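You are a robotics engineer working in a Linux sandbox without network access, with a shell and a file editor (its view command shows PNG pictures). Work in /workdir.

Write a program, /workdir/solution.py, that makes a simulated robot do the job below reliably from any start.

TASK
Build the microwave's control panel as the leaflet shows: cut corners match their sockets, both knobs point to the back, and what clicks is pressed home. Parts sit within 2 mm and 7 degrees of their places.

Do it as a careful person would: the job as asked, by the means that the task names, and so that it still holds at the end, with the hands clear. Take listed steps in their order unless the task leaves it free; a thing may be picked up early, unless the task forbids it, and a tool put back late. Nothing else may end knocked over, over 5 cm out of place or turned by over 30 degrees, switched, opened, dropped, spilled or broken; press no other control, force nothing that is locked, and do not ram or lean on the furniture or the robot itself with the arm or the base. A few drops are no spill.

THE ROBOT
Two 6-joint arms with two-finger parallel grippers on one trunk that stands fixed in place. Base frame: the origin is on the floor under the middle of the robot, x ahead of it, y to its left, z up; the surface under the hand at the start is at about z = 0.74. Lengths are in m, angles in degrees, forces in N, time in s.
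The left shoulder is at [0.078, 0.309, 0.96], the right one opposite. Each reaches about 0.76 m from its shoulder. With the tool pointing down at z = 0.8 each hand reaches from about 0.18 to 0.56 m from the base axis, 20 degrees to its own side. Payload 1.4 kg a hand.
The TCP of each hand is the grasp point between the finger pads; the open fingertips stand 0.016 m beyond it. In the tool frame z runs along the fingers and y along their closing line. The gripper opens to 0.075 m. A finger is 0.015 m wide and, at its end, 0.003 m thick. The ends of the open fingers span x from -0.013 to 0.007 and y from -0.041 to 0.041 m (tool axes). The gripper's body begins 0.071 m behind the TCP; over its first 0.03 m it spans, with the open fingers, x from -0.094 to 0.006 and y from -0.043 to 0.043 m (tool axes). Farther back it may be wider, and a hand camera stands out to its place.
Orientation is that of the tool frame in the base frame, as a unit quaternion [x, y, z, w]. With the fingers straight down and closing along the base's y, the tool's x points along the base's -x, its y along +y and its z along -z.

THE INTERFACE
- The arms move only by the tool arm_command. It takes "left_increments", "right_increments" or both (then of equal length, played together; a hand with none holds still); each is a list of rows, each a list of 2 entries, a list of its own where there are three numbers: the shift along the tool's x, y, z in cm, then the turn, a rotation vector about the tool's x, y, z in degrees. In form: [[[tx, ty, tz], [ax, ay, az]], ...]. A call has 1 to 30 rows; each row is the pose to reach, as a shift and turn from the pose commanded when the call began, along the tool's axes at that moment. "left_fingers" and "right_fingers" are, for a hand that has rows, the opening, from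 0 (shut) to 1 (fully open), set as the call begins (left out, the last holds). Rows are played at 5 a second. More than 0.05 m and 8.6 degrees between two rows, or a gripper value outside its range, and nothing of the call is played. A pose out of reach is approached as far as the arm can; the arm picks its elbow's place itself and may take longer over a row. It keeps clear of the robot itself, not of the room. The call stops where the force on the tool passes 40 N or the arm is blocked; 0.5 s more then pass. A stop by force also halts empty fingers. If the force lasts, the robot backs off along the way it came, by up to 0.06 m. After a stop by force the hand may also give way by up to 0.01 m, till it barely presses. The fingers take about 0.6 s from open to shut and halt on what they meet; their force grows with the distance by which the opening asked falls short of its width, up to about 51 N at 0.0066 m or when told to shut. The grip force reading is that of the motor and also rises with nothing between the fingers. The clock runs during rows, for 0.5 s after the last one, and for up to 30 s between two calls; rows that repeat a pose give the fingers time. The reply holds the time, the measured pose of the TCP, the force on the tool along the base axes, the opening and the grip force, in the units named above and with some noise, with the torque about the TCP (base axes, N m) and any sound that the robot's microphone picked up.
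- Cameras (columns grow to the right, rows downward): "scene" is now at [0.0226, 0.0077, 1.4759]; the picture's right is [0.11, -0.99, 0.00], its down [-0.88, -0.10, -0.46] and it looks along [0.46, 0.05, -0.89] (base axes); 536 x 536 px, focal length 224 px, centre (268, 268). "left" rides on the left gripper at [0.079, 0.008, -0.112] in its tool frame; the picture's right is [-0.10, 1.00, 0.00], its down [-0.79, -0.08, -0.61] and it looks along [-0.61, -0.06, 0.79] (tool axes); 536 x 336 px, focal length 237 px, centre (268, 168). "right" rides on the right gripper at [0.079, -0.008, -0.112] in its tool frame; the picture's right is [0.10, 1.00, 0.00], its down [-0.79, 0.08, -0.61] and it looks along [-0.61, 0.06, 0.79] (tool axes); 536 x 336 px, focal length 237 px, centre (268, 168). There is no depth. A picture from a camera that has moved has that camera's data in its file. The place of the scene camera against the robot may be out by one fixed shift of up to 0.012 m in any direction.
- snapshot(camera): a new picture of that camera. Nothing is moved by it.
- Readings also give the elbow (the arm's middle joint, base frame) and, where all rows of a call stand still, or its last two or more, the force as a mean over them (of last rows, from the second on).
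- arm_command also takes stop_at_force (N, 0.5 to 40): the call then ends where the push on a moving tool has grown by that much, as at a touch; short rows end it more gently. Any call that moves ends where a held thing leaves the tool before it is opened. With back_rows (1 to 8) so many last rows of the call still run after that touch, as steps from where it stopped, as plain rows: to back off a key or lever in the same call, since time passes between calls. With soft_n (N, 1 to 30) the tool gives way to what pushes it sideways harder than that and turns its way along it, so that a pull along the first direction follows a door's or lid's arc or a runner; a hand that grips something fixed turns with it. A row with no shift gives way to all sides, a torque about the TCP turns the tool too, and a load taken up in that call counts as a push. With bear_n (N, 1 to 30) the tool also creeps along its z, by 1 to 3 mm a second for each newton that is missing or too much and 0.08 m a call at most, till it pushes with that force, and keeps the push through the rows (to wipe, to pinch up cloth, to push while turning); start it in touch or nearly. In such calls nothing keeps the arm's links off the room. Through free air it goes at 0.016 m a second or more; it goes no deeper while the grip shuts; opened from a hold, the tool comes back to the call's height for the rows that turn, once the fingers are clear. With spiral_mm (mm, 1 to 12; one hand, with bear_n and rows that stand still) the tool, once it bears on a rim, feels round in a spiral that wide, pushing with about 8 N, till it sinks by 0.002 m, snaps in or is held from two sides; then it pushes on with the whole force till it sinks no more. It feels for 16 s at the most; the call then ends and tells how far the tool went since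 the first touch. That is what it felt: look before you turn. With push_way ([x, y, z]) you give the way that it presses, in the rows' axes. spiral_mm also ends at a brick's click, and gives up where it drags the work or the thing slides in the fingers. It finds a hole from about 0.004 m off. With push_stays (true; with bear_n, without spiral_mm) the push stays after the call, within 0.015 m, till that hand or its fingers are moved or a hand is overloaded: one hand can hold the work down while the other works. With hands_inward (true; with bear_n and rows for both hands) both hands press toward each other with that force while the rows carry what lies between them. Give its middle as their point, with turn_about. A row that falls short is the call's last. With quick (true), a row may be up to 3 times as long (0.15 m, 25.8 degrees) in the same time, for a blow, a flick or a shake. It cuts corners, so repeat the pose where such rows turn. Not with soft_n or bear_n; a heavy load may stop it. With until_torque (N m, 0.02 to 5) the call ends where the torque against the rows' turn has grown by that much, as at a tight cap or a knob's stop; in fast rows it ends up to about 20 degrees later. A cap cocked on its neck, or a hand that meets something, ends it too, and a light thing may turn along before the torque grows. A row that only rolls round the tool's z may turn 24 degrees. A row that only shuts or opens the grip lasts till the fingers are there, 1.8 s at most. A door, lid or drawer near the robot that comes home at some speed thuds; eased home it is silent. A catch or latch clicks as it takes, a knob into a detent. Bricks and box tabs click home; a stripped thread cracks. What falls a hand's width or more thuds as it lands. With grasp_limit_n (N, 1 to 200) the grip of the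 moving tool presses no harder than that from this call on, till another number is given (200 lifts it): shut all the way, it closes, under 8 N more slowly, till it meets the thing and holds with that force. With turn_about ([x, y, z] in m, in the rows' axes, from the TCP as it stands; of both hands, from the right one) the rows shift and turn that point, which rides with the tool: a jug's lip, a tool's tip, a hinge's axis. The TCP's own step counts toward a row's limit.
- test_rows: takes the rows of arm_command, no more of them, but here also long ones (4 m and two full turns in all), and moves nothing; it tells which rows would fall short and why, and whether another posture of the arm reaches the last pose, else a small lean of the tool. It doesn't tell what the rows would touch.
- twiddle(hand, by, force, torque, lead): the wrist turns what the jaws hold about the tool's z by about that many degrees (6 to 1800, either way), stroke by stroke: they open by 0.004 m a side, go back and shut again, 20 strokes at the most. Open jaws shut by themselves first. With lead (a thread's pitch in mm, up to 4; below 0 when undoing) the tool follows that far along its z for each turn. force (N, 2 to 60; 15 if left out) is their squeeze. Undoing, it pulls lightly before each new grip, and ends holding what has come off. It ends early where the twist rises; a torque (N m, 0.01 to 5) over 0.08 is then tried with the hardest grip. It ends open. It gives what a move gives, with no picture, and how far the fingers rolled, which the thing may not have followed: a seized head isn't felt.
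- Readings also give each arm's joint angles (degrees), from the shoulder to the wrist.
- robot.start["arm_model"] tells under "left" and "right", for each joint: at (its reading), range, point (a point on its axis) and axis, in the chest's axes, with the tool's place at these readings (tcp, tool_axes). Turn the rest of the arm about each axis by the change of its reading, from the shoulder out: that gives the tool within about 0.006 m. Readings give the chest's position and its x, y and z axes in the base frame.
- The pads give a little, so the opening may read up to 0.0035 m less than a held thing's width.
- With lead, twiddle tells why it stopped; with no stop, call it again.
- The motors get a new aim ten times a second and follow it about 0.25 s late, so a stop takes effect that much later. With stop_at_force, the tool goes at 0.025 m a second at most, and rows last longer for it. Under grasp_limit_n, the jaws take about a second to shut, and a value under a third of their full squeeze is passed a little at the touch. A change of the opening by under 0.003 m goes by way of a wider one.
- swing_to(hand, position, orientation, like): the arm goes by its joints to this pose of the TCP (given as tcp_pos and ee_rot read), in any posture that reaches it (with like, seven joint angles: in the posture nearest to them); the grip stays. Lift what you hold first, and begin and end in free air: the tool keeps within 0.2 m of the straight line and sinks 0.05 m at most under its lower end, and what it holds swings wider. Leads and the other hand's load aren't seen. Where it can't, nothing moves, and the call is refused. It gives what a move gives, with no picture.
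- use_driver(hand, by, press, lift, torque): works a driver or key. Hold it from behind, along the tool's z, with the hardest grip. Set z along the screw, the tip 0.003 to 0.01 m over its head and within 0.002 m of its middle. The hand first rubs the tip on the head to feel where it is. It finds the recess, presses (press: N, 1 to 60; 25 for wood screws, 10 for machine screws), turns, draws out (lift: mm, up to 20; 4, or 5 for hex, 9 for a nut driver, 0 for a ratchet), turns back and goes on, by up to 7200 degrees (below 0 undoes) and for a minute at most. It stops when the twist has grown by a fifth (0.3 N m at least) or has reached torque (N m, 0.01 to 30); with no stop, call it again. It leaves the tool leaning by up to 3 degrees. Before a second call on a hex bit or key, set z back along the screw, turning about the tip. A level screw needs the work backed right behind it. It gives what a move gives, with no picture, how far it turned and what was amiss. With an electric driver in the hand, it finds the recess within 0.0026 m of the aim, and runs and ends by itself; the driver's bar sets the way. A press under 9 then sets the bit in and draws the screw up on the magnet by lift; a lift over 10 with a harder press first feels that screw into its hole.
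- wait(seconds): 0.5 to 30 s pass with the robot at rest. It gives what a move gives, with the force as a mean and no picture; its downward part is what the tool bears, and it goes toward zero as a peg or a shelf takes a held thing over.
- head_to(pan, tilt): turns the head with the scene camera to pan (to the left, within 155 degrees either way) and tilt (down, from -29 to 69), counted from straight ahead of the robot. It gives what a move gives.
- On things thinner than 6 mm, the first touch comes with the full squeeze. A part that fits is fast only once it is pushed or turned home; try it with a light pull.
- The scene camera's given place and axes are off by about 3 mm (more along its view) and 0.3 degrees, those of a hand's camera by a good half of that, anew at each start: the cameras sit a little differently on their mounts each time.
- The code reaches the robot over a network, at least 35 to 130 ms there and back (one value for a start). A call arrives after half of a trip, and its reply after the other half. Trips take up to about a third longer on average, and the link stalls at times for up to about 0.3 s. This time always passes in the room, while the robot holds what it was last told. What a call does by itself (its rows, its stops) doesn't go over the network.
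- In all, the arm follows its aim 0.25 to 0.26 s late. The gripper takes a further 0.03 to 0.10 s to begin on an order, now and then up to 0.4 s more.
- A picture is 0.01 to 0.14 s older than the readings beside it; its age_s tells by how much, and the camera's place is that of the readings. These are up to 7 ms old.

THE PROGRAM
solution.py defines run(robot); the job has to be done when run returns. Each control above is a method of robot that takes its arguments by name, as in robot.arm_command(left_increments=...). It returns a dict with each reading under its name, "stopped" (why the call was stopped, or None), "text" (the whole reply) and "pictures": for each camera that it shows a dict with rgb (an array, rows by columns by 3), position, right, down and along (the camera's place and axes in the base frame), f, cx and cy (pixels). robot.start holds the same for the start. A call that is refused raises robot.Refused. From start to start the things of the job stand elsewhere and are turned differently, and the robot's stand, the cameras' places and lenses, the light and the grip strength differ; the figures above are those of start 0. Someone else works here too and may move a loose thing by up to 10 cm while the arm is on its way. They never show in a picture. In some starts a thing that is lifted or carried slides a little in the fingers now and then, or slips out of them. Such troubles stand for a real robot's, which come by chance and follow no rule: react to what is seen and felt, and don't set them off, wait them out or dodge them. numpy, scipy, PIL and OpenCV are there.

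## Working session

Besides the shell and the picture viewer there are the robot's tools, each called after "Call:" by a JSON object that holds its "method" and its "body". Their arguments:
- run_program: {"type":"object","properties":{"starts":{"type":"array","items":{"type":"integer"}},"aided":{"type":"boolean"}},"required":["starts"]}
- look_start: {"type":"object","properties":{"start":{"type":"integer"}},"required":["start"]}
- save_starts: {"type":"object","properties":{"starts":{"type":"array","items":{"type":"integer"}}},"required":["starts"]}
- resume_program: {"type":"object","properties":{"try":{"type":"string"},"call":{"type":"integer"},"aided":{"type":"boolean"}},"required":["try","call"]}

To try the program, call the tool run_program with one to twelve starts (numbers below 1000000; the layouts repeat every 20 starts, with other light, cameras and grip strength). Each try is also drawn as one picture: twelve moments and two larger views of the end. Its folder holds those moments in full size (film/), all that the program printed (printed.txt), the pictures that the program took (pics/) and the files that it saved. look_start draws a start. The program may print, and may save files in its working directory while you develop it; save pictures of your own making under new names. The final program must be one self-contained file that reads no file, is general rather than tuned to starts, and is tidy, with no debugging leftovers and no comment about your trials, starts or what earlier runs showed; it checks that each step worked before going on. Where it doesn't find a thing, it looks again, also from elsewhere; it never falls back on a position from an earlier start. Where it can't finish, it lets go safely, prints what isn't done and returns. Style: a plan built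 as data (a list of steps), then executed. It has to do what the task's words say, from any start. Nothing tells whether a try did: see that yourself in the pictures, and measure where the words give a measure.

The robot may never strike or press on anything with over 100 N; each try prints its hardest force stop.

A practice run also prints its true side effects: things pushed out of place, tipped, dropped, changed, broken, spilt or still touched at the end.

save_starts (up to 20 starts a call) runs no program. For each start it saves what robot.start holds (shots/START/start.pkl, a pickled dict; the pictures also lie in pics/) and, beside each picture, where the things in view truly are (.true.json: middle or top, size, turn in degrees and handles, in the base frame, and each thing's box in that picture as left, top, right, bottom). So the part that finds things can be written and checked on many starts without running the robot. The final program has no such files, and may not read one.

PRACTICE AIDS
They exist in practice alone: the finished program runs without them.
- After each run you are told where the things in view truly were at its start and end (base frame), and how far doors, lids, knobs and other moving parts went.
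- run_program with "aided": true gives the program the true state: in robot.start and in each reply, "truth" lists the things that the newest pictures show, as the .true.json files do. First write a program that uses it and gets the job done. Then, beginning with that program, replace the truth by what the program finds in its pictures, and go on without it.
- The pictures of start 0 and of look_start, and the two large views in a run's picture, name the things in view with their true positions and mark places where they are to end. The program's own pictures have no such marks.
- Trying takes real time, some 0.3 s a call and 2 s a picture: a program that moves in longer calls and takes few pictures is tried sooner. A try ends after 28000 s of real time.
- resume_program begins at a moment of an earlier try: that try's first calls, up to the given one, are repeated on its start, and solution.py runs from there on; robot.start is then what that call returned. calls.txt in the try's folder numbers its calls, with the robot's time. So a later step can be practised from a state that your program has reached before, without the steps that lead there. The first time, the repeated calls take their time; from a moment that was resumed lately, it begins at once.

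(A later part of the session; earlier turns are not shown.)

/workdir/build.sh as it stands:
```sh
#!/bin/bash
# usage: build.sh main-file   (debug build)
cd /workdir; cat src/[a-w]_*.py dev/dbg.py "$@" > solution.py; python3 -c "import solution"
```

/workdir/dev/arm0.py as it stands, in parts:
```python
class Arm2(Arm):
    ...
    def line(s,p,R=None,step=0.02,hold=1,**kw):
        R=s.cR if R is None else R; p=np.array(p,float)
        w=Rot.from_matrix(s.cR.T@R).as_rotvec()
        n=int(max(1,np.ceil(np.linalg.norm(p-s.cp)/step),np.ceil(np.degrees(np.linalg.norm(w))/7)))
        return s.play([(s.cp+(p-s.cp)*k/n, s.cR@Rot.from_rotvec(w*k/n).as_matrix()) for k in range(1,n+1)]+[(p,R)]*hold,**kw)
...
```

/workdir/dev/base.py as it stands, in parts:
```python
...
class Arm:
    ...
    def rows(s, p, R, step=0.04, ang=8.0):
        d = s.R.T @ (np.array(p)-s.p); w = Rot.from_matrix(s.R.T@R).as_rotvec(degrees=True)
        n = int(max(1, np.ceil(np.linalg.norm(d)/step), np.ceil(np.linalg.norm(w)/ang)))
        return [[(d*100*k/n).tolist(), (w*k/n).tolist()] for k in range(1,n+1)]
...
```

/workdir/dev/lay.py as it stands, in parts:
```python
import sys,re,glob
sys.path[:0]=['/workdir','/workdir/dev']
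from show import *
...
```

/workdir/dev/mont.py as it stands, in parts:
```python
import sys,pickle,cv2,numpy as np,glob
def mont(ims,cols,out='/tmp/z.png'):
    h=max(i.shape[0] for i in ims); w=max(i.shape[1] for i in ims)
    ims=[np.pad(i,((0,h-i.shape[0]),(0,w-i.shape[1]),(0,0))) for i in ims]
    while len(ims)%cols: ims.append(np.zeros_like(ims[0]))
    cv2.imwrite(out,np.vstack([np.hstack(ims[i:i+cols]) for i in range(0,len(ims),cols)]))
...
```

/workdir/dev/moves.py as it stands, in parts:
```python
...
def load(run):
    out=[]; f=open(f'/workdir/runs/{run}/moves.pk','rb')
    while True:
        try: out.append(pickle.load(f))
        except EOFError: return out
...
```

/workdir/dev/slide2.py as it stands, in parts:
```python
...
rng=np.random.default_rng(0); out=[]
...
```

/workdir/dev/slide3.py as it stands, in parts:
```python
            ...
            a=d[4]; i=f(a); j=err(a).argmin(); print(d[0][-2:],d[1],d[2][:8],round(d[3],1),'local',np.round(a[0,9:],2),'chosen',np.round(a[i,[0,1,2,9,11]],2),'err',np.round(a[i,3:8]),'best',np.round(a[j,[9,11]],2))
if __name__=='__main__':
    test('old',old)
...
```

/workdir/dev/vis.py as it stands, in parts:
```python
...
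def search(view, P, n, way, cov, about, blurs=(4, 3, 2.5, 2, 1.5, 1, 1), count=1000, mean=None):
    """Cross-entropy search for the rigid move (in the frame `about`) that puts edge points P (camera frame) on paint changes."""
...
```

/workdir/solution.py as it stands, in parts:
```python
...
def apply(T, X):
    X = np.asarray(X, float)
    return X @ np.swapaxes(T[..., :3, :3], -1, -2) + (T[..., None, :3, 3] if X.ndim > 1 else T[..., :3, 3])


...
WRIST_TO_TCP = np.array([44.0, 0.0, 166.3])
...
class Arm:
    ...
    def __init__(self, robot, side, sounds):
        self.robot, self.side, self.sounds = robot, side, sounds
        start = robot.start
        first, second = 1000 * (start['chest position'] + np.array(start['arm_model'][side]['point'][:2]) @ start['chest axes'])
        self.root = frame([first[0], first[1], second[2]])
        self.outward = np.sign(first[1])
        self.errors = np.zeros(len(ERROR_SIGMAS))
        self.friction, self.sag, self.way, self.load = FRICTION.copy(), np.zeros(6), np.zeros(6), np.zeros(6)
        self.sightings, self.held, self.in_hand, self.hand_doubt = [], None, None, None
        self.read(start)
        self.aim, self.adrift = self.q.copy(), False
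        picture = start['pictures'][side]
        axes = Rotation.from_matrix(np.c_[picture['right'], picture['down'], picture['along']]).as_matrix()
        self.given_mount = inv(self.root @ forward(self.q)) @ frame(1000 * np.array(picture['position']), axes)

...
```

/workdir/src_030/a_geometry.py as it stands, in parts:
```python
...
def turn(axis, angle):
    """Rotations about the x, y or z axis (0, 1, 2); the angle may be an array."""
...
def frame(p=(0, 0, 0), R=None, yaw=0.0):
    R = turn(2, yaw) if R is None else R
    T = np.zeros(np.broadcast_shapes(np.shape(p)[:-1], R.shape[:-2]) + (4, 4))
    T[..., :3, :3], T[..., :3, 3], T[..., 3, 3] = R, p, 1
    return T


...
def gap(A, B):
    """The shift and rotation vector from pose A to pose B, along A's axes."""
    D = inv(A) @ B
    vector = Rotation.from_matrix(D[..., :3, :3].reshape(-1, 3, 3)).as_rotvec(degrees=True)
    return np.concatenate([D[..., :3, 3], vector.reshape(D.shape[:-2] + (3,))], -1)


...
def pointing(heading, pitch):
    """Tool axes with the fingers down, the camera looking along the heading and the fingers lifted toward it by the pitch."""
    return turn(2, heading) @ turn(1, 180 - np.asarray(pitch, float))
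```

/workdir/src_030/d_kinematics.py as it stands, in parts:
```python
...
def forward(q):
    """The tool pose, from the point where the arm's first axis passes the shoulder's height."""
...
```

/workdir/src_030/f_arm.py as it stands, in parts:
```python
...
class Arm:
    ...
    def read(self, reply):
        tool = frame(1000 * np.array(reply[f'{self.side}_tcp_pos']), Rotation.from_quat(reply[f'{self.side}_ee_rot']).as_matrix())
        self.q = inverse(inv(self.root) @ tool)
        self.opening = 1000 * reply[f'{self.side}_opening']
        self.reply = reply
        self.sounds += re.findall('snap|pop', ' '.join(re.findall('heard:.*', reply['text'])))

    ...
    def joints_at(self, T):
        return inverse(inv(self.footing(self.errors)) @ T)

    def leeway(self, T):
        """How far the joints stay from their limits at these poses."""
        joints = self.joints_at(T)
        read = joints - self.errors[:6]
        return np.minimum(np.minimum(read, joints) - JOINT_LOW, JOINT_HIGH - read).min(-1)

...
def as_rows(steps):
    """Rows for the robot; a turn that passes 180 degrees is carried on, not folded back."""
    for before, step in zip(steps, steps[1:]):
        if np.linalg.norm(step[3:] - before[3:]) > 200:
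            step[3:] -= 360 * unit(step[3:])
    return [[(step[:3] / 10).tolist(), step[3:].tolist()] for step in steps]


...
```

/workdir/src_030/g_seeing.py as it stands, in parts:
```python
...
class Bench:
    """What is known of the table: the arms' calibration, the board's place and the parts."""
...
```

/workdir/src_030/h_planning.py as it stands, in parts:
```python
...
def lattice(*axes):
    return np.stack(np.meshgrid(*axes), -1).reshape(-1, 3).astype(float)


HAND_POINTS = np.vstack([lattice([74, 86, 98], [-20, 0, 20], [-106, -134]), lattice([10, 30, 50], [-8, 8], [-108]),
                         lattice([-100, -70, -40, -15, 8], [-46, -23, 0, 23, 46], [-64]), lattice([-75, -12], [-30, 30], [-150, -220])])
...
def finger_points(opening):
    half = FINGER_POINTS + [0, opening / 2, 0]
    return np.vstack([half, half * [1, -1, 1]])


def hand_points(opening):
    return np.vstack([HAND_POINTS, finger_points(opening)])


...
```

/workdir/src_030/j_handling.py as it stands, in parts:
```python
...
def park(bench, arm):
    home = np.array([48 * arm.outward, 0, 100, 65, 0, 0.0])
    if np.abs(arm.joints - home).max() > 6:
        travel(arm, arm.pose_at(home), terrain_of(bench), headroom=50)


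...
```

```bash
cd /workdir; cat src/d_kinematics.py; dev/lg.sh 030_start29 | tail -14 | cut -c1-200; echo; dev/lg.sh 030_start33 | grep -A12 "PICK microswitch" | tail -32 | cut -c1-330; echo; dev/lg.sh 030_start37 | grep "test" | head -13 | cut -c1-330
```

```text
# ---------------------------------------------------------------- kinematics

SHOULDER_OUT, UPPER_ARM, FOREARM, FOREARM_BEND, WRIST_LINK = 20.0, 264.0, 252.2, 13.76, 74.0
WRIST_TO_TCP = np.array([44.0, 0.0, 166.3])
JOINT_LOW = np.array([-140.0, -85.0, 27.0, -86.0, -86.0, -116.0])
JOINT_HIGH = np.array([140.0, 116.0, 172.0, 86.0, 86.0, 116.0])


def forward(q):
    """The tool pose, from the point where the arm's first axis passes the shoulder's height."""
    q = np.asarray(q, float)
    upper, fore, wrist = q[..., 1], q[..., 1] + q[..., 2] - FOREARM_BEND, q[..., 1:4].sum(-1)
    p = UPPER_ARM * turn(1, upper)[..., 2] + FOREARM * turn(1, fore)[..., 2] + WRIST_LINK * turn(1, wrist)[..., 2]
    R = turn(1, wrist) @ turn(0, q[..., 4]) @ turn(2, q[..., 5])
    return frame(yaw=q[..., 0]) @ frame(p + [SHOULDER_OUT, 0, 0] + R @ WRIST_TO_TCP, R)


def inverse(T):
    """The joint angles for tool poses; the elbow's is below its limit where the arm is too short."""
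    centre = T[..., :3, 3] - T[..., :3, :3] @ WRIST_TO_TCP
    azimuth = np.degrees(np.arctan2(centre[..., 1], centre[..., 0]))
    R = turn(2, -azimuth) @ T[..., :3, :3]
    wrist = np.arctan2(R[..., 0, 2], R[..., 2, 2]) % (2 * np.pi)
    out = np.hypot(centre[..., 0], centre[..., 1]) - SHOULDER_OUT - WRIST_LINK * np.sin(wrist)
    up = centre[..., 2] - WRIST_LINK * np.cos(wrist)
    cosine = (out ** 2 + up ** 2 - UPPER_ARM ** 2 - FOREARM ** 2) / (2 * UPPER_ARM * FOREARM)
    bend = np.arccos(np.clip(cosine, -1, 1))
    upper = np.arctan2(out, up) - np.arctan2(FOREARM * np.sin(bend), UPPER_ARM + FOREARM * np.cos(bend))
    elbow = bend + np.radians(FOREARM_BEND)
    side, roll = -np.arcsin(np.clip(R[..., 1, 2], -1, 1)), np.arctan2(R[..., 1, 0], R[..., 1, 1])
    return np.degrees(np.stack([np.radians(azimuth), upper, elbow, wrist - upper - elbow, side, roll], -1))


def jacobian(q):
    """Shift and turn of the tool along the base's axes for a degree of each joint."""
    T = forward(q)
    local = gap(T, forward(q + 0.01 * np.eye(6))) * 100
    return np.vstack([T[:3, :3] @ local[:, :3].T, T[:3, :3] @ local[:, 3:].T])


c711 v193 TROUBLE no hand can take the large knob
c711 v193 TROUBLE no hand can take the large knob
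c711 v193 TROUBLE no hand can take the large knob
c711 v193 TROUBLE no hand can take the large knob
c711 v193 TROUBLE no hand can take the large knob
c711 v193 TROUBLE no hand can take the large knob
c711 v193 CRASH Traceback (most recent call last):
  File "solution.py", line 2144, in run
    carry_out(bench, step)
    ~~~~~~~~~^^^^^^^^^^^^^
  File "solution.py", line 2076, in carry_out
    raise Trouble(f'the {step.kind.name} could not be fitted')
<run_path>.Trouble: the large knob could not be fitted


c462 v123   inspect [433.7 -285.2 -0.1] 8.6 0.8 [[switch [430 -278 748] [740 756] 10 0]]
c468 v125   gripped 18.9 53.3
c472 v127 SEAT 88.8 pitch 24.1 heading 88.8 leeway 22.7 tip 6.3
c475 v128   MISS True [1.6 0.3 23.8 0 0.8 0.3] [[switch [505 6 788] [780 797] 90 2]]
c475 v128  way [1 1]
c477 v129   MISS True [-2.8 -3.7 12.7 -4.5 7.1 -0.2] [[switch [508 3 777] [768 787] 89 7]]
c478 v129    felt [0 0 -2.2] [-0.4 -2.6 2.8 -4.4 6.7 -0.1]
c479 v129    felt [0.7 0.7 -2.2] [0.7 0.7 3.8 -4.4 7.3 0.1]
c480 v129    felt [1.2 1.2 -2.2] [0.9 0.7 -0.2 -4.2 6.8 0.1]
c481 v129    felt [1.8 1.8 -2.2] [1.6 1.2 0.1 -4.3 7.0 0.3]
c482 v129 TEXT [heard: snap]
c482 v129    felt [0 0 -2] [0.2 0.0 -0.8 -0.0 0.1 0.0]
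c486 v129 PICK microswitch [281.7 -230.7] 145.3 right cost 0.0 width 12 opening 32 pitch 16 heading 55.3
c489 v130   inspect [280.4 -232.4 0.0] 144.1 0.8 [[switch [276 -228 748] [740 756] 146 0]]
c495 v132   gripped 10.7 52.9
c499 v134 PUT [290 -240] 150
c503 v135   down [-0.0 -0.5 -0.1 -0.0 0.0 0.2]
c507 v135   test right hand would fall short: row 6, 7 (row 6: the arm would meet the robot's body; short by 0.004 m and 0.0 degrees; no clear posture reaches the last pose from here; it doe
c508 v135   test right hand would fall short: row 6, 7 (row 6: the arm would meet the robot's body; short by 0.004 m and 0.0 degrees; no clear posture reaches the last pose from here; it doe
c509 v135 PICK microswitch [290.2 -239.5] 150.2 right cost 0.5 width 12 opening 32 pitch 23 heading 60.2
c512 v136   inspect [291.2 -239.2 0.1] 149.8 0.8 [[switch [287 -235 748] [740 756] 151 0]]
c517 v138   gripped 10.9 53.5
c521 v140 PUT [290 -240] 30
c522 v140   test right hand would fall short: row 2, 3, 4, 5, 6, 7, 8 (row 2: the arm would meet the robot's body; short by 0.001 m and 3.0 degrees; another posture of the arm reaches the la
c522 v140 TROUBLE the right arm has no clear way there
c524 v140 PUT [290 -240] 30
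c525 v140   test right hand would fall short: row 3, 4, 5, 6, 7, 8 (row 3: the arm would meet the robot's body; short by 0.007 m and 14.0 degrees; another posture of the arm reaches the last
c525 v140 CRASH Traceback (most recent call last):
  File "solution.py", line 2070, in carry_out
    bring(bench, step, find(bench, step.kind))
    ~~~~~^^^^^^^^^^^^^^^^^^^^^^^^^^^^^^^^^^^^^
  File "solution.py", line 1967, in bring

c265 v74   test right hand would fall short: row 6, 7 (row 6: the arm would meet the robot's body; short by 0.046 m and 0.0 degrees; no clear posture reaches the last pose from here; it does
c266 v74   test right hand would fall short: row 6, 7 (row 6: the arm would meet the robot's body; short by 0.046 m and 0.0 degrees; no clear posture reaches the last pose from here; it does
c267 v74   test right hand would fall short: row 6, 7 (row 6: the arm would meet the robot's body; short by 0.0 m and 0.0 degrees; no clear posture reaches the last pose from here; it does w
c268 v74   test right hand would fall short: row 6, 7 (row 6: the arm would meet the robot's body; short by 0.046 m and 0.0 degrees; no clear posture reaches the last pose from here; it does
c269 v74   test right hand would fall short: row 6, 7 (row 6: the arm would meet the robot's body; short by 0.0 m and 0.0 degrees; no clear posture reaches the last pose from here; it does w
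c270 v74   test right hand would fall short: row 6, 7 (row 6: the arm would meet the robot's body; short by 0.017 m and 0.0 degrees; no clear posture reaches the last pose from here; it does
c271 v74   test right hand would fall short: row 5, 6, 7 (row 5: the arm would meet the robot's body; short by 0.045 m and 0.0 degrees; no clear posture reaches the last pose from here; it d
c272 v74   test right hand would fall short: row 6, 7 (row 6: the arm would meet the robot's body; short by 0.017 m and 0.0 degrees; no clear posture reaches the last pose from here; it does
c273 v74   test right hand would fall short: row 5, 6, 7 (row 5: the arm would meet the robot's body; short by 0.045 m and 0.0 degrees; no clear posture reaches the last pose from here; it d
c274 v74   test right hand would fall short: row 6, 7 (row 6: the arm would meet the robot's body; short by 0.0 m and 0.0 degrees; no clear posture reaches the last pose from here; it does w
c275 v74   test right hand would fall short: row 7 (row 7: the arm would meet the robot's body; short by 0.011 m and 0.0 degrees; no clear posture reaches the last pose from here; it does wi
c276 v74   test right hand would fall short: row 5, 6, 7 (row 5: the arm would meet the robot's body; short by 0.034 m and 0.0 degrees; no clear posture reaches the last pose from here; it d
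c277 v74   test right hand would fall short: row 6, 7 (row 6: the arm would meet the robot's body; short by 0.046 m and 0.0 degrees; no clear posture reaches the last pose from here; it does
```

```bash
cd /workdir; cat > dev/x_body.py <<'EOF'
def run(robot):
    bench = Bench(robot); rng = np.random.default_rng(int(abs(robot.start['left_tcp_pos'][0]) * 1e4)); out = []
    for arm in bench.arms: park(bench, arm)
    while len(out) < 700:
        arm = bench.arms[rng.integers(2)]; s = arm.outward
        end = np.array([rng.uniform(120, 200), s * rng.uniform(-150, 600), rng.choice([16, 16, 50, 90]) + rng.uniform(0, 15)])
        way = turn(2, rng.uniform(-40, 40))[:, 0]
        R = pointing(rng.uniform(-180, 180), rng.uniform(-20, 53))
        T = frame(end + np.outer(np.linspace(230, 0, 24), way), R)
        good = arm.leeway(T) > 1
        if good[:8].sum() == 0: continue
        a = good.argmax(); b = a + (np.r_[good[a:], False]).argmin()
        if b - a < 8: continue
        T = T[a:b]; q = arm.joints_at(T)
        path = np.vstack([np.linspace(arm.joints, q[0], 6)[1:-1], q])
        try: text = robot.test_rows(**{f'{arm.side}_increments': as_rows(gap(forward(arm.aim), forward(path)))})['text']
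        except robot.Refused as e: continue
        out.append((arm.side, arm.root, path, text))
    pickle.dump(dict(out=out, start={k: v for k, v in robot.start.items() if k not in ('pictures', 'truth')}), open('body.pk', 'wb'))
    print(len(out), sum('short' in o[3] for o in out))
EOF
./build.sh dev/x_body.py
```

```text
(no output)
```

Call:
{"method": "run_program", "body": {"starts": [0,1,2], "aided": true}}

```text
start 0: the program ran to its end; ended at 56 s after 704 calls; force stops 0; side effects: none; picture: runs/031_start0/film.png
truly, at the start (base frame, m): power selector middle [0.571, 0.163, 0.758], turned -176.0 degrees; clockwork timer middle [0.347, 0.347, 0.758], turned -66.0 degrees; stop keycap middle [0.683, 0.011, 0.751], turned 75.0 degrees; start keycap middle [0.553, -0.163, 0.751], turned 163.0 degrees; door plunger middle [0.375, -0.255, 0.756], turned -137.0 degrees; display module middle [0.496, 0.216, 0.749], turned -107.0 degrees; relay middle [0.37, 0.099, 0.748], turned -9.0 degrees; buzzer middle [0.342, 0.18, 0.747], turned -49.0 degrees; line fuse middle [0.502, 0.342, 0.755], turned -62.0 degrees; microswitch middle [0.383, -0.164, 0.748], turned -18.0 degrees; fascia middle [0.618, -0.048, 0.748], turned -90.0 degrees; display bezel middle [0.754, -0.238, 0.746], turned -159.0 degrees; small knob middle [0.278, -0.018, 0.749], turned -98.0 degrees; large knob middle [0.547, -0.353, 0.749], turned -42.0 degrees; grooved block middle [0.502, 0.342, 0.747], turned -62.0 degrees
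truly, at the end (base frame, m): power selector middle [0.571, 0.163, 0.758], turned -176.0 degrees; clockwork timer middle [0.347, 0.347, 0.758], turned -66.0 degrees; stop keycap middle [0.683, 0.011, 0.751], turned 75.0 degrees; start keycap middle [0.553, -0.163, 0.751], turned 163.0 degrees; door plunger middle [0.375, -0.255, 0.756], turned -137.0 degrees; display module middle [0.496, 0.216, 0.749], turned -107.0 degrees; relay middle [0.37, 0.099, 0.748], turned -9.0 degrees; buzzer middle [0.342, 0.18, 0.747], turned -49.0 degrees; line fuse middle [0.502, 0.342, 0.755], turned -62.0 degrees; fascia middle [0.618, -0.048, 0.748], turned -90.0 degrees; display bezel middle [0.754, -0.238, 0.746], turned -159.0 degrees; small knob middle [0.278, -0.018, 0.749], turned -98.0 degrees; large knob middle [0.547, -0.353, 0.749], turned -42.0 degrees; grooved block middle [0.502, 0.342, 0.747], turned -62.0 degrees
700 555

start 1: the program ran to its end; ended at 42 s after 704 calls; force stops 0; side effects: none; picture: runs/031_start1/film.png
truly, at the start (base frame, m): power selector middle [0.739, 0.31, 0.758], turned -87.0 degrees; clockwork timer middle [0.361, 0.357, 0.758], turned -127.0 degrees; stop keycap middle [0.637, -0.177, 0.751], turned 109.0 degrees; start keycap middle [0.636, -0.116, 0.751], turned 101.0 degrees; door plunger middle [0.468, -0.323, 0.756], turned -58.0 degrees; display module middle [0.609, 0.07, 0.749], turned 29.0 degrees; relay middle [0.634, 0.254, 0.748], turned -80.0 degrees; buzzer middle [0.476, 0.297, 0.747], turned -93.0 degrees; line fuse middle [0.437, 0.363, 0.755], turned -99.0 degrees; microswitch middle [0.434, 0.234, 0.748], turned 2.0 degrees; microswitch middle [0.324, -0.117, 0.748], turned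 61.0 degrees; fascia middle [0.303, 0.139, 0.748], turned -96.0 degrees; display bezel middle [0.371, -0.334, 0.746], turned -47.0 degrees; small knob middle [0.419, -0.084, 0.749], turned 23.0 degrees; large knob middle [0.548, -0.3, 0.749], turned 56.0 degrees; grooved block middle [0.437, 0.363, 0.747], turned -99.0 degrees
truly, at the end (base frame, m): power selector middle [0.739, 0.31, 0.758], turned -87.0 degrees; clockwork timer middle [0.361, 0.357, 0.758], turned -127.0 degrees; stop keycap middle [0.637, -0.177, 0.751], turned 109.0 degrees; start keycap middle [0.636, -0.116, 0.751], turned 101.0 degrees; door plunger middle [0.468, -0.323, 0.756], turned -58.0 degrees; display module middle [0.609, 0.07, 0.749], turned 29.0 degrees; relay middle [0.634, 0.254, 0.748], turned -80.0 degrees; buzzer middle [0.476, 0.297, 0.747], turned -93.0 degrees; line fuse middle [0.437, 0.363, 0.755], turned -99.0 degrees; microswitch middle [0.434, 0.234, 0.748], turned 2.0 degrees; microswitch middle [0.324, -0.117, 0.748], turned 61.0 degrees; fascia middle [0.303, 0.139, 0.748], turned -96.0 degrees; display bezel middle [0.371, -0.334, 0.746], turned -47.0 degrees; small knob middle [0.419, -0.084, 0.749], turned 23.0 degrees; large knob middle [0.548, -0.3, 0.749], turned 56.0 degrees; grooved block middle [0.437, 0.363, 0.747], turned -99.0 degrees
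700 551

start 2: the program ran to its end; ended at 89 s after 704 calls; force stops 0; side effects: none; picture: runs/031_start2/film.png
truly, at the start (base frame, m): power selector middle [0.297, 0.167, 0.758], turned 12.0 degrees; clockwork timer middle [0.411, 0.229, 0.758], turned 58.0 degrees; stop keycap middle [0.377, -0.269, 0.751], turned -53.0 degrees; start keycap middle [0.415, 0.025, 0.751], turned 166.0 degrees; door plunger middle [0.37, -0.063, 0.756], turned 32.0 degrees; display module middle [0.402, 0.104, 0.749], turned -37.0 degrees; relay middle [0.558, 0.412, 0.748], turned 81.0 degrees; buzzer middle [0.507, 0.426, 0.747], turned 16.0 degrees; line fuse middle [0.323, 0.266, 0.755], turned -89.0 degrees; microswitch middle [0.399, 0.172, 0.748], turned -67.0 degrees; microswitch middle [0.367, -0.188, 0.748], turned 90.0 degrees; fascia middle [0.621, 0.063, 0.748], turned 109.0 degrees; display bezel middle [0.334, -0.374, 0.746], turned -95.0 degrees; small knob middle [0.571, -0.238, 0.749], turned 119.0 degrees; large knob middle [0.421, -0.147, 0.749], turned -10.0 degrees; grooved block middle [0.323, 0.266, 0.747], turned -89.0 degrees
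truly, at the end (base frame, m): power selector middle [0.297, 0.167, 0.758], turned 12.0 degrees; clockwork timer middle [0.411, 0.229, 0.758], turned 58.0 degrees; stop keycap middle [0.377, -0.269, 0.751], turned -53.0 degrees; start keycap middle [0.415, 0.025, 0.751], turned 166.0 degrees; door plunger middle [0.37, -0.063, 0.756], turned 32.0 degrees; display module middle [0.402, 0.104, 0.749], turned -37.0 degrees; relay middle [0.558, 0.412, 0.748], turned 81.0 degrees; buzzer middle [0.507, 0.426, 0.747], turned 16.0 degrees; line fuse middle [0.323, 0.266, 0.755], turned -89.0 degrees; microswitch middle [0.399, 0.172, 0.748], turned -67.0 degrees; microswitch middle [0.367, -0.188, 0.748], turned 90.0 degrees; fascia middle [0.621, 0.063, 0.748], turned 109.0 degrees; display bezel middle [0.334, -0.374, 0.746], turned -95.0 degrees; small knob middle [0.571, -0.238, 0.749], turned 119.0 degrees; large knob middle [0.421, -0.147, 0.749], turned -10.0 degrees; grooved block middle [0.323, 0.266, 0.747], turned -89.0 degrees
700 552
```

```bash
cd /workdir; cat > dev/body.py <<'EOF'
import sys,re,pickle,collections
sys.path[:0]=['/workdir','/workdir/dev']
from solution import *
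Q=[];Y=[];S=[];why=collections.Counter();EDGE=[]
for s in (0,1,2):
    d=pickle.load(open(f'/workdir/runs/031_start{s}/body.pk','rb'))
    for side,root,path,text in d['out']:
        bad=set()
        m=re.search(r'fall short: row ([\d, ]+) \(row \d+: ([^;]*)',text)
        if m: bad={int(x) for x in m[1].split(',')}; why[m[2]]+=1
        if m and 'body' not in m[2]: continue
        if bad and min(bad)<=4: continue
        last=min(bad) if bad else len(path)
        for i in range(4,last): Q.append(path[i]); Y.append((i+1) in bad); S.append(1 if side=='left' else -1)
        if bad and last>5: EDGE.append(len(Q)-1)
Q,Y,S=map(np.array,(Q,Y,S))
def links(q,s):
    root=frame(np.c_[np.full(len(q),78.),309.*s,np.full(len(q),220.)])
    T=root@forward(q); return T
if __name__=='__main__':
    print(why,len(Q),Y.sum(),len(EDGE)); print(root[:3,3], d['start']['chest position']); print([o[3] for o in d['out'] if 'short' in o[3]][0])
    T=links(Q,S); import matplotlib; matplotlib.use('Agg'); import matplotlib.pyplot as plt
    f,ax=plt.subplots(2,3,figsize=(15,10)); E=np.array(EDGE)
    for j,(name,p) in enumerate((('wrist',-WRIST_TO_TCP),('camera',[86,0,-120]),('motor',[-80,0,-100]))):
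        P=apply(T,np.array(p,float)); P[:,1]*=S
        ax[0,j].plot(P[~Y,1],P[~Y,0],'.',ms=1,c='c'); ax[0,j].scatter(P[E,1],P[E,0],c=P[E,2],s=6,cmap='jet'); ax[0,j].set_title(name); ax[0,j].set_aspect(1)
        ax[1,j].plot(P[~Y,0],P[~Y,2],'.',ms=1,c='c'); ax[1,j].scatter(P[E,0],P[E,2],c=P[E,1],s=6,cmap='jet'); ax[1,j].set_aspect(1)
    plt.tight_layout(); plt.savefig('/tmp/z.png',dpi=90)
EOF
python3 dev/body.py
```

```text
Counter({"the arm would meet the robot's body": 1658}) 35339 1658 1651
[ 59.86 299.99 959.9 ] [-0.0002, -0.0, 0.9599]
right hand would fall short: row 5, 6, 7, 8, 9, 10, 11, 12, 13, 14, 15, 16, 17, 18 (row 5: the arm would meet the robot's body; short by 0.006 m and 3.0 degrees; no clear posture reaches the last pose from here)Traceback (most recent call last):
  File "/workdir/dev/body.py", line 22, in <module>
    T=links(Q,S); import matplotlib; matplotlib.use('Agg'); import matplotlib.pyplot as plt
                  ^^^^^^^^^^^^^^^^^
ModuleNotFoundError: No module named 'matplotlib'
```

```bash
cd /workdir; sed -i 's/np.full(len(q),78.),309.\*s/np.full(len(q),60.),300.*s/' dev/body.py; python3 - <<'EOF'
import re
s=open('/workdir/dev/body.py').read()
s=s[:s.index("    T=links(Q,S); import")]+'''    T=links(Q,S); E=np.array(EDGE); rows=[]
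    for j,(name,p) in enumerate((('wrist',-WRIST_TO_TCP),('camera',[86,0,-120]),('motor',[-80,0,-100]))):
        P=apply(T,np.array(p,float)); P[:,1]*=S
        im=np.full((400,1300,3),255,'u1')
        for x,y,z in P[~Y][::2]: cv2.circle(im,(int(y+250),int(x)),0,(220,220,220)); cv2.circle(im,(int(x+930),int(350-z)),0,(220,220,220))
        for (x,y,z) in P[E]:
            c=cv2.applyColorMap(np.uint8([[np.clip(z,0,255)]]),cv2.COLORMAP_JET)[0,0].tolist(); cv2.circle(im,(int(y+250),int(x)),2,c,-1)
            c=cv2.applyColorMap(np.uint8([[np.clip(y/2.5,0,255)]]),cv2.COLORMAP_JET)[0,0].tolist(); cv2.circle(im,(int(x+930),int(350-z)),2,c,-1)
        for g in range(0,400,100): cv2.line(im,(0,g),(900,g),(0,0,0)); cv2.line(im,(930+g,0),(930+g,400),(0,0,0)); cv2.line(im,(930,350-g),(1300,350-g),(0,0,0))
        for g in range(-200,700,100): cv2.line(im,(250+g,0),(250+g,400),(0,0,0) if g else (0,0,255))
        cv2.putText(im,name,(5,20),0,0.7,(0,0,0),2); rows.append(im)
    cv2.imwrite('/tmp/z.png',np.vstack(rows))
'''
open('/workdir/dev/body.py','w').write(s)
EOF
python3 dev/body.py >/dev/null
```

```text
(no output)
```

View /tmp/z.png

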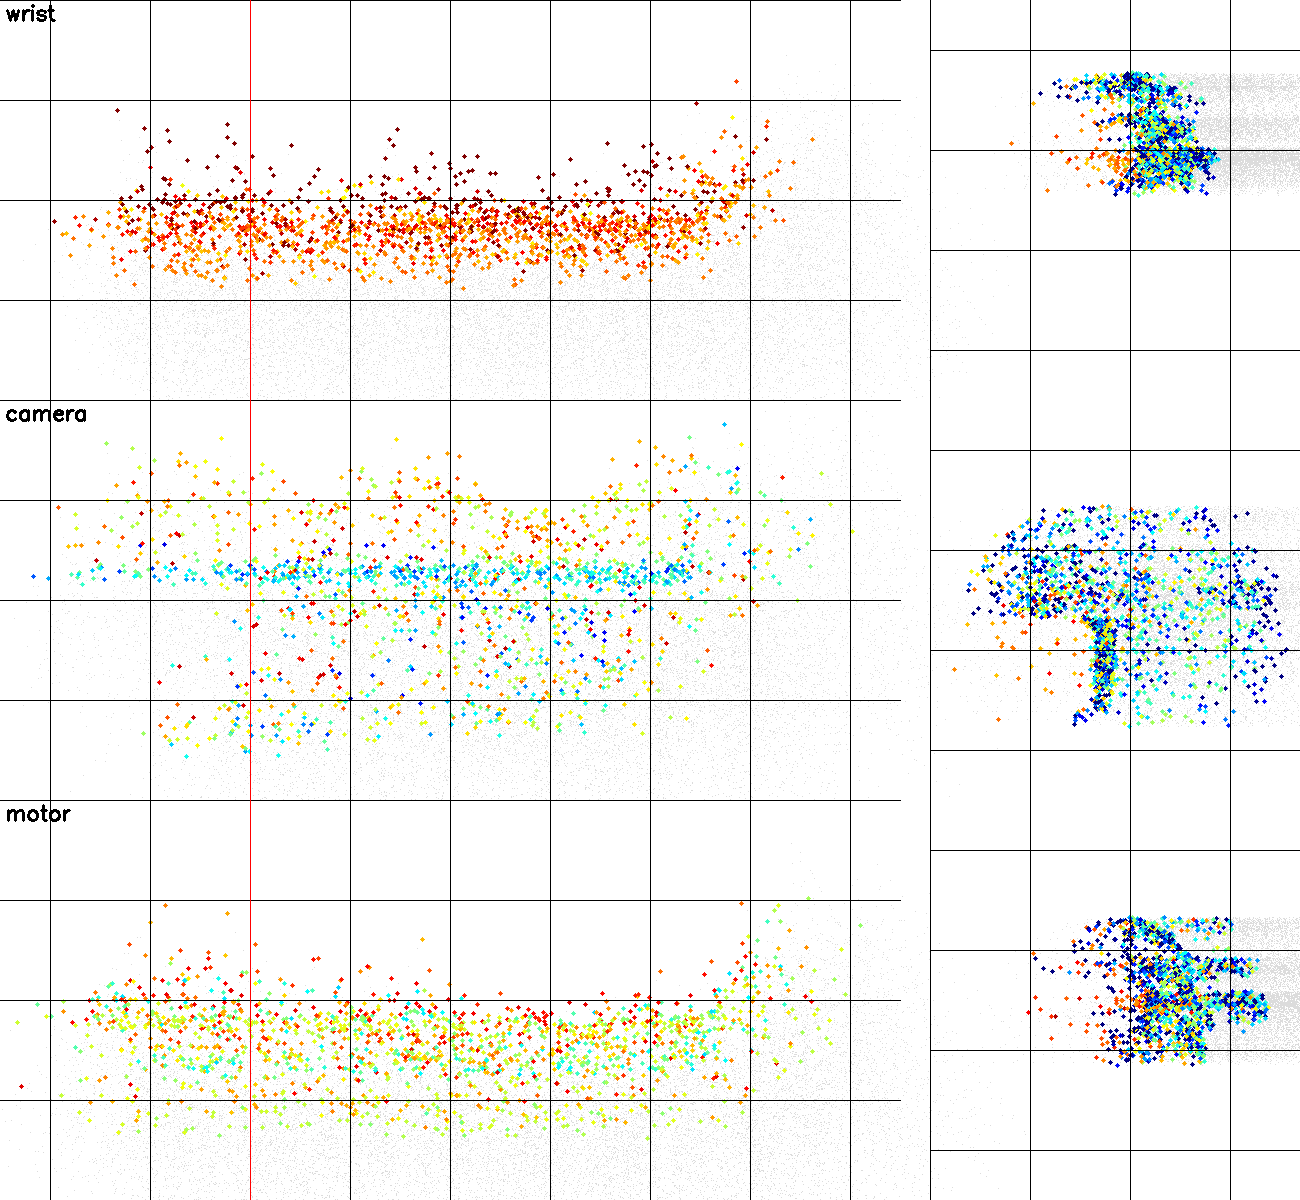

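```bash
cd /workdir; cat > dev/body2.py <<'EOF'
from body import *
from scipy.optimize import minimize
T=links(Q,S); E=np.array(EDGE)
Tm=T[E].copy(); Tm[:,:3,3]=(T[E,:3,3]+T[E-1,:3,3])/2
groups=dict(cam=HAND_POINTS[:18],arm=HAND_POINTS[18:24],body=HAND_POINTS[24:49],back=HAND_POINTS[49:],fing=finger_points(75))
def dist(P,b):
    d=np.stack([P[...,0]-b[0],np.abs(P[...,1])-b[1],P[...,2]-b[2]],-1)
    return np.linalg.norm(np.maximum(d,0),axis=-1)+np.minimum(d.max(-1),0)
P=apply(Tm,hand_points(75))
r=minimize(lambda b:np.abs(dist(P,b).min(1)-b[3]).mean(),[150,420,120,10],method='Nelder-Mead'); print(r.x,r.fun)
D=np.array([dist(apply(Tm,g),r.x).min(1) for g in groups.values()]); d=D.min(0)
print(np.percentile(d,[0,1,5,25,50,75,95,99,100]).round())
for i,k in enumerate(groups): m=D.argmin(0)==i; print(k,m.sum(),np.percentile(d[m],[0,5,50,95,100]).round() if m.any() else '')
for i in np.argsort(-d)[:15]: print(d[i].round(),list(groups)[D[:,i].argmin()],Tm[i,:3,3].round(),Q[E[i]].round(),S[E[i]])
EOF
cd dev; python3 body2.py
```

```text
[196.43 470.11 150.31 -32.71] 5.057333225465267
[-72. -54. -45. -37. -33. -30. -24.  -9.  17.]
cam 485 [-72. -53. -38. -27.  17.]
arm 2 [-41. -40. -36. -32. -32.]
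body 136 [-40. -37. -29. -21. -19.]
back 0 
fing 1028 [-46. -38. -32. -23.  13.]
17.0 cam [256. 313. 103.] [  3. -20. 153.  26.  -2.  -4.] 1
13.0 fing [ 241. -317.   91.] [ -7.  -9. 148.  33.   1.  10.] -1
13.0 cam [248. 282.  97.] [ -6. -20. 155.  26.   2.   5.] 1
9.0 fing [ 229. -232.  101.] [ 23. -21. 154.  30.   7.  22.] -1
8.0 cam [ 251. -281.  104.] [  7. -26. 157.  24.   4.   9.] -1
8.0 fing [216. 281.  91.] [ -7.   1. 142.  43.   0.  -0.] 1
6.0 fing [ 219. -273.  101.] [  5.  -5. 143.  43.  -0.  17.] -1
5.0 fing [ 248. -261.  105.] [ 12. -26. 157.  25.  -3.  -8.] -1
-0.0 fing [ 223. -311.   63.] [ -7.  -4. 152.  27.   1.   9.] -1
-2.0 fing [222. 356.  99.] [ 20.  -6. 144.  40.  -0.  -1.] 1
-2.0 fing [230. 225.  96.] [-25. -14. 150.  30.  -2.  -8.] 1
-4.0 fing [210. 282.  59.] [ -8.   1. 150.  30.  -0.   3.] 1
-5.0 fing [200. 287.  59.] [ -3.   6. 147.  34.   1.  -6.] 1
-6.0 fing [232. 226. 104.] [-25. -15. 149.  32.   1.   6.] 1
-6.0 fing [223. 269. 105.] [-12. -26. 156.  34.  -9. -26.] 1
```

```bash
cd /workdir/dev; cat > body2.py <<'EOF'
from body import *
from scipy.optimize import minimize
T=links(Q,S); E=np.array(EDGE)
Tm=T[E].copy(); Tm[:,:3,3]=(T[E,:3,3]+T[E-1,:3,3])/2
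PTS=np.vstack([lattice([74,98],[-20,20],[-106,-134]),lattice([-100,8],[-60,60],[-64]),lattice([-7,5],[-41,41],[16]),lattice([-26,7],[-45,45],[-14])])
def dist(P,b):
    d=np.stack([P[...,0]-b[0],np.abs(P[...,1])-b[1],P[...,2]-b[2]],-1)
    box=np.linalg.norm(np.maximum(d,0),axis=-1)+np.minimum(d.max(-1),0)
    return box
P=apply(Tm,PTS)
def loss(b): 
    d=dist(P,b).min(1); return np.where(d>0,3*d,-d).mean()
r=minimize(loss,[163,437,118],method='Nelder-Mead'); print(r.x,r.fun)
D=dist(P,r.x); d=D.min(1); print(np.percentile(d,[0,1,5,25,50,75,95,99,100]).round()); print(np.bincount(D.argmin(1)))
m=d>10; print(m.sum()); W=apply(Tm,-WRIST_TO_TCP); 
for i in np.argsort(-d)[:40:2]: print(d[i].round(),Tm[i,:3,3].round(),'wrist',W[i].round(),'cam',apply(Tm[i],[86,0,-120]).round(),Q[E[i]].round())
free=dist(apply(T[~Y],PTS),r.x).min(1); print('free poses with d<0,<8,<15',(free<0).mean(),(free<8).mean(),(free<15).mean())
EOF
python3 body2.py
```

```text
[164.67 457.5  138.81] 9.354795639561035
[-45. -31. -19.  -8.  -4.  -0.   6.  22.  44.]
[ 22   0 121 178  17   1  58 191 155 206 152 185   1  45   3  48  59  79  52  78]
48
44.0 [ 241. -317.   91.] wrist [ 260. -323.  262.] cam [ 143. -287.  198.] [ -7.  -9. 148.  33.   1.  10.]
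39.0 [ 219. -273.  101.] wrist [ 266. -283.  267.] cam [ 137. -256.  223.] [  5.  -5. 143.  43.  -0.  17.]
31.0 [230. 225.  96.] wrist [233. 224. 268.] cam [123. 257. 192.] [-25. -14. 150.  30.  -2.  -8.]
31.0 [ 229. -232.  101.] wrist [ 217. -232.  272.] cam [ 109. -233.  186.] [ 23. -21. 154.  30.   7.  22.]
28.0 [223. 269. 105.] wrist [212. 266. 276.] cam [108. 236. 191.] [-12. -26. 156.  34.  -9. -26.]
27.0 [200. 287.  59.] wrist [266. 290. 218.] cam [131. 283. 189.] [ -3.   6. 147.  34.   1.  -6.]
25.0 [248. 282.  97.] wrist [234. 285. 268.] cam [129. 306. 181.] [ -6. -20. 155.  26.   2.   5.]
23.0 [197. 251.  56.] wrist [265. 249. 213.] cam [130. 253. 187.] [-14.   8. 146.  34.   2. -12.]
23.0 [ 223. -311.   63.] wrist [ 252. -320.  233.] cam [ 131. -286.  176.] [ -7.  -4. 152.  27.   1.   9.]
22.0 [213. 203. 104.] wrist [190. 207. 275.] cam [ 90. 226. 182.] [-37. -26. 156.  29. -10. -24.]
20.0 [ 251. -281.  104.] wrist [ 221. -279.  273.] cam [ 123. -274.  177.] [  7. -26. 157.  24.   4.   9.]
20.0 [ 241. -440.   25.] wrist [ 193. -490.  182.] cam [ 287. -392.  157.] [-56.  18. 144.  20.  -9.  77.]
18.0 [224.   3.  52.] wrist [256. -22. 219.] cam [328. -80. 117.] [ 55.  27. 117.  34. -28. -85.]
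17.0 [161. 525.  21.] wrist [202. 482. 182.] cam [110. 579. 148.] [ 53.  17. 146.  16.  -5. 100.]
16.0 [ 225. -128.   56.] wrist [254. -89. 221.] cam [307. -19. 114.] [-64.  41.  93.  31.  27.  59.]
15.0 [226.  -8.  58.] wrist [250. -48. 223.] cam [ 295. -124.  118.] [ 54.  20. 126.  20. -28. -64.]
14.0 [ 232. -172.   54.] wrist [ 242. -196.  224.] cam [ 280. -289.  130.] [ 30.   2. 149.  25. -23. -81.]
13.0 [224. 119.  52.] wrist [250. 201. 202.] cam [268. 258.  77.] [-29.   7. 152.  10.  44.  75.]
13.0 [225. 111.  61.] wrist [232. 115. 233.] cam [328. 169. 149.] [-47.  11. 136.  37.  17. 104.]
12.0 [ 237. -372.   65.] wrist [ 224. -452.  216.] cam [ 247. -317.  201.] [-44.  10. 143.  35. -11.  55.]
free poses with d<0,<8,<15 0.06701107449303761 0.12713399245865623 0.1811110121433449
```

```bash
cd /workdir/dev; cat > body2.py <<'EOF'
from body import *
from scipy.optimize import minimize
T=links(Q,S); E=np.array(EDGE)
Tm=T[E].copy(); Tm[:,:3,3]=(T[E,:3,3]+T[E-1,:3,3])/2
def spheres(b):
    return np.array([(b[5],0,b[6],b[7]),(b[8],-b[9],b[10],b[11]),(b[8],b[9],b[10],b[11]),(b[15],-b[9],b[10],b[11]),(b[15],b[9],b[10],b[11]),(b[12],-b[13],12,b[14]),(b[12],b[13],12,b[14])])
def dist(T,b):
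    sp=spheres(b); P=apply(T,sp[:,:3])
    d=np.stack([P[...,0]-b[0],np.abs(P[...,1])-b[1],P[...,2]-b[2]],-1)
    box=np.linalg.norm(np.maximum(d,0),axis=-1)+np.minimum(d.max(-1),0)
    cyl=np.maximum(np.hypot(P[...,0]-60,np.abs(P[...,1])-300)-b[3],P[...,2]-b[4])
    return np.minimum(box,cyl)-sp[:,3]
def loss(b): 
    d=dist(Tm,b).min(1); return np.where(d>0,2*d,-d).mean()
b=np.array([150,440,120,60,250,86,-120,25,-80,40,-70,25,0,38,15,-10.])
for _ in range(4): r=minimize(loss,b,method='Powell'); b=r.x
print(b.round(),r.fun)
D=dist(Tm,b); d=D.min(1); print(np.percentile(d,[0,1,5,25,50,75,95,99,100]).round()); print(np.bincount(D.argmin(1)))
free=dist(T[~Y],b).min(1); print('free poses with d<0,<8,<15',(free<0).mean(),(free<8).mean(),(free<15).mean())
EOF
python3 body2.py
```

```text
[ 161.  430.  124.   60.  250.   75. -126.   24.  -77.   42.  -52.   25.   -5.   39.   13.  -10.] 5.248560191835222
[-35. -18. -11.  -5.  -2.   1.   5.   9.  14.]
[513 179 170 299 284 105 101]
free poses with d<0,<8,<15 0.026275941925714794 0.08197500074225825 0.13283453579169266
```

```bash
cd /workdir; ls dev | tr '\n' ' '; ls shots | tr '\n' ' '; cat dev/why.py | head -30
```

```text
am.py arm0.py ba.pkl ba.py base.py bias.py bias2.py bmodel.py body.py body2.py ckhold.py cover.py crop.py dbg.py e1.py ed.py fb18.pkl fb7.pkl fb9.pkl fing.pkl fing.py greedy.py kin.py lay.py lg.sh mont.py moves.py plansim.py pmodel.py ramp.py rect.py show.py sizes.py slide.py slide2.py slide3.py sm.py surv.py tilt.py vis.py why.py wt.py x_body.py x_full.py x_job.py x_pop.py x_seat.py x_servo.py x_survey.py x_under.py 0 1 10 11 12 13 14 15 16 17 18 19 2 3 4 5 6 7 8 9 """why.py RUN name v0 v1 : how the survey reads the blob at a thing's true place"""
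import sys
sys.path[:0]=['/workdir','/workdir/dev']
from show import *
run,name,a,b=sys.argv[1],sys.argv[2],int(sys.argv[3]),int(sys.argv[4]); near=np.array(list(map(float,sys.argv[5].split(',')))) if len(sys.argv)>5 else None
ims=[]
for n in range(a,b+1):
    v,d=load(run,n)
    for t in d['truth']:
        c=np.array(t['centre'])*1000-[0,0,740]
        if name not in t['name'] or near is not None and np.linalg.norm(c[:2]-near)>20: continue
        c[:2]+=d['board'][:2,3]-np.round((d['board'][:2,3]-[5,30])/50)*50-[5,30]
        uv=v.pixel(c); dist=np.linalg.norm(c-v.pose[:3,3])
        if not v.inside(uv,6) or dist>480: continue
        T=inv(v.pose)@d['board']; col=Colours(v,[(BOARD,T),(BOLT_TABS,T)]); out=[]
        for colour in col.classes:
            for blob in col.blobs(colour):
                if np.linalg.norm(blob-uv,axis=1).min()<8:
                    out.append((colour,len(blob),[(k.name[:6],round(float(r.score),2)) for k in KINDS if k.colour==colour for r in [match(col,k,blob)] if r]))
        print(n,int(dist),out)
        x,y=uv.astype(int); P=cv2.copyMakeBorder(v.rgb.astype('u1')[...,::-1],40,40,40,40,0)[y:y+80,x:x+80]
        im=np.ascontiguousarray(cv2.resize(P,None,fx=3,fy=3,interpolation=cv2.INTER_CUBIC)[::-1,::-1]); cv2.putText(im,str(n),(3,14),0,0.5,(0,255,255),1); ims.append(im)
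if ims: mont(ims[:12],6)
```

```bash
cd /workdir; cat dev/plansim.py; python3 - <<'EOF'
import json,glob
for s in range(20):
    seen={}
    for f in glob.glob(f'/workdir/shots/{s}/pics/*.true.json'):
        d=json.load(open(f)); d=d if isinstance(d,list) else d.get('things',d)
        for t in d: seen[(t['name'],tuple(round(x,2) for x in t['centre'][:2]))]=t
    print(s,len(seen),end='; ')
print(list(seen.values())[0])
EOF
```

```text
import sys,pickle,json,glob,time
sys.path.insert(0,'/workdir')
from solution import *
class R: pass
NAMES={'power selector':SELECTOR,'clockwork timer':TIMER,'stop keycap':STOP_KEY,'start keycap':START_KEY,'door plunger':PLUNGER,'display module':DISPLAY,'relay':RELAY,'buzzer':BUZZER,'line fuse':FUSE,'microswitch':SWITCH,'fascia':FASCIA,'display bezel':BEZEL,'small knob':SMALL_KNOB,'large knob':LARGE_KNOB,'grooved block':BLOCK}
def layout(s):
    d={}
    for f in glob.glob(f'/workdir/shots/{s}/pics/*.true.json'):
        j=json.load(open(f))
        for t in j.get('things',[]): d[(t['name'],round(t['centre'][0],2),round(t['centre'][1],2))]=t
    return list(d.values())
def bench_of(s):
    r=R(); r.start=pickle.load(open(f'/workdir/shots/{s}/start.pkl','rb'))
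    b=Bench(r); p=r.start['pictures']['scene']
    v=View(p,frame(1000*np.array(p['position'])-[0,0,740],np.c_[p['right'],p['down'],p['along']]))
    g=np.argwhere(v.tone[...,2]>0.3)[:,::-1]; P=v.ground(g,16)[:,:2]; P=P[(P[:,0]>440)&(P[:,0]<610)&(abs(P[:,1])<320)]
    m=np.median(P,0); P=P[(abs(P-m)<[40,190]).all(1)]; m=(np.percentile(P,2,axis=0)+np.percentile(P,98,axis=0))/2
    b.board=frame([*m,BOARD_TOP],yaw=-90)
    b.things=[Thing(NAMES[t['name']],frame([t['centre'][0]*1000,t['centre'][1]*1000,12*(t['name']=='line fuse')],yaw=t['yaw'])) for t in layout(s) if t['name'] in NAMES]
    return b
STEPS=[(FUSE,-18,7.5),(BUZZER,50,0),(RELAY,-74,0),(DISPLAY,-114,0),(TIMER,14,0),(SELECTOR,-44,0),(SWITCH,74,0),(SWITCH,98,0),(PLUNGER,126,0),(START_KEY,98,9),(STOP_KEY,74,9),(FASCIA,0,7),(BEZEL,-114,20),(SMALL_KNOB,-44,24.5),(LARGE_KNOB,14,24.5)]
if __name__=='__main__':
    for s in map(int,sys.argv[1:]):
        b=bench_of(s); out=[]; first=list(b.things); t0=time.time()
        for kind,x,z in STEPS:
            seats=b.board@frame([x,0,z],yaw=np.arange(0,360,kind.period))
            th=next((t for t in b.loose() if t.kind is kind),None)
            if th is None:
                b.things.append(Thing(kind,seats[0],fitted=True)); continue
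            r=Routes(b,kind,seats,placed(t for t in b.things if t is not th)); p=r.picks(th.pose)
            c=p[0][0] if p else np.inf
            if c>1.5:
                p0=r.picks(th.pose,Terrain(b.board,placed(t for t in first if t.kind is not kind),3.0)); 
                out.append(f"{kind.name[-6:]} {c:.1f}/{p0[0][0] if p0 else np.inf:.1f}")
            b.things.remove(th); b.things.append(Thing(kind,seats[0],fitted=True))
        print(s,b.board[:2,3].round(),out,round(time.time()-t0),flush=True)
0 15; 1 16; 2 16; 3 16; 4 16; 5 16; 6 16; 7 16; 8 16; 9 16; 10 16; 11 16; 12 16; 13 16; 14 15; 15 14; 16 16; 17 16; 18 14; 19 16; {'name': 'power selector', 'centre': [0.546, 0.329, 0.758], 'size': [0.03, 0.034, 0.035], 'yaw': -46.0, 'tilt': 0, 'foot_top_z': [0.74, 0.775]}
```

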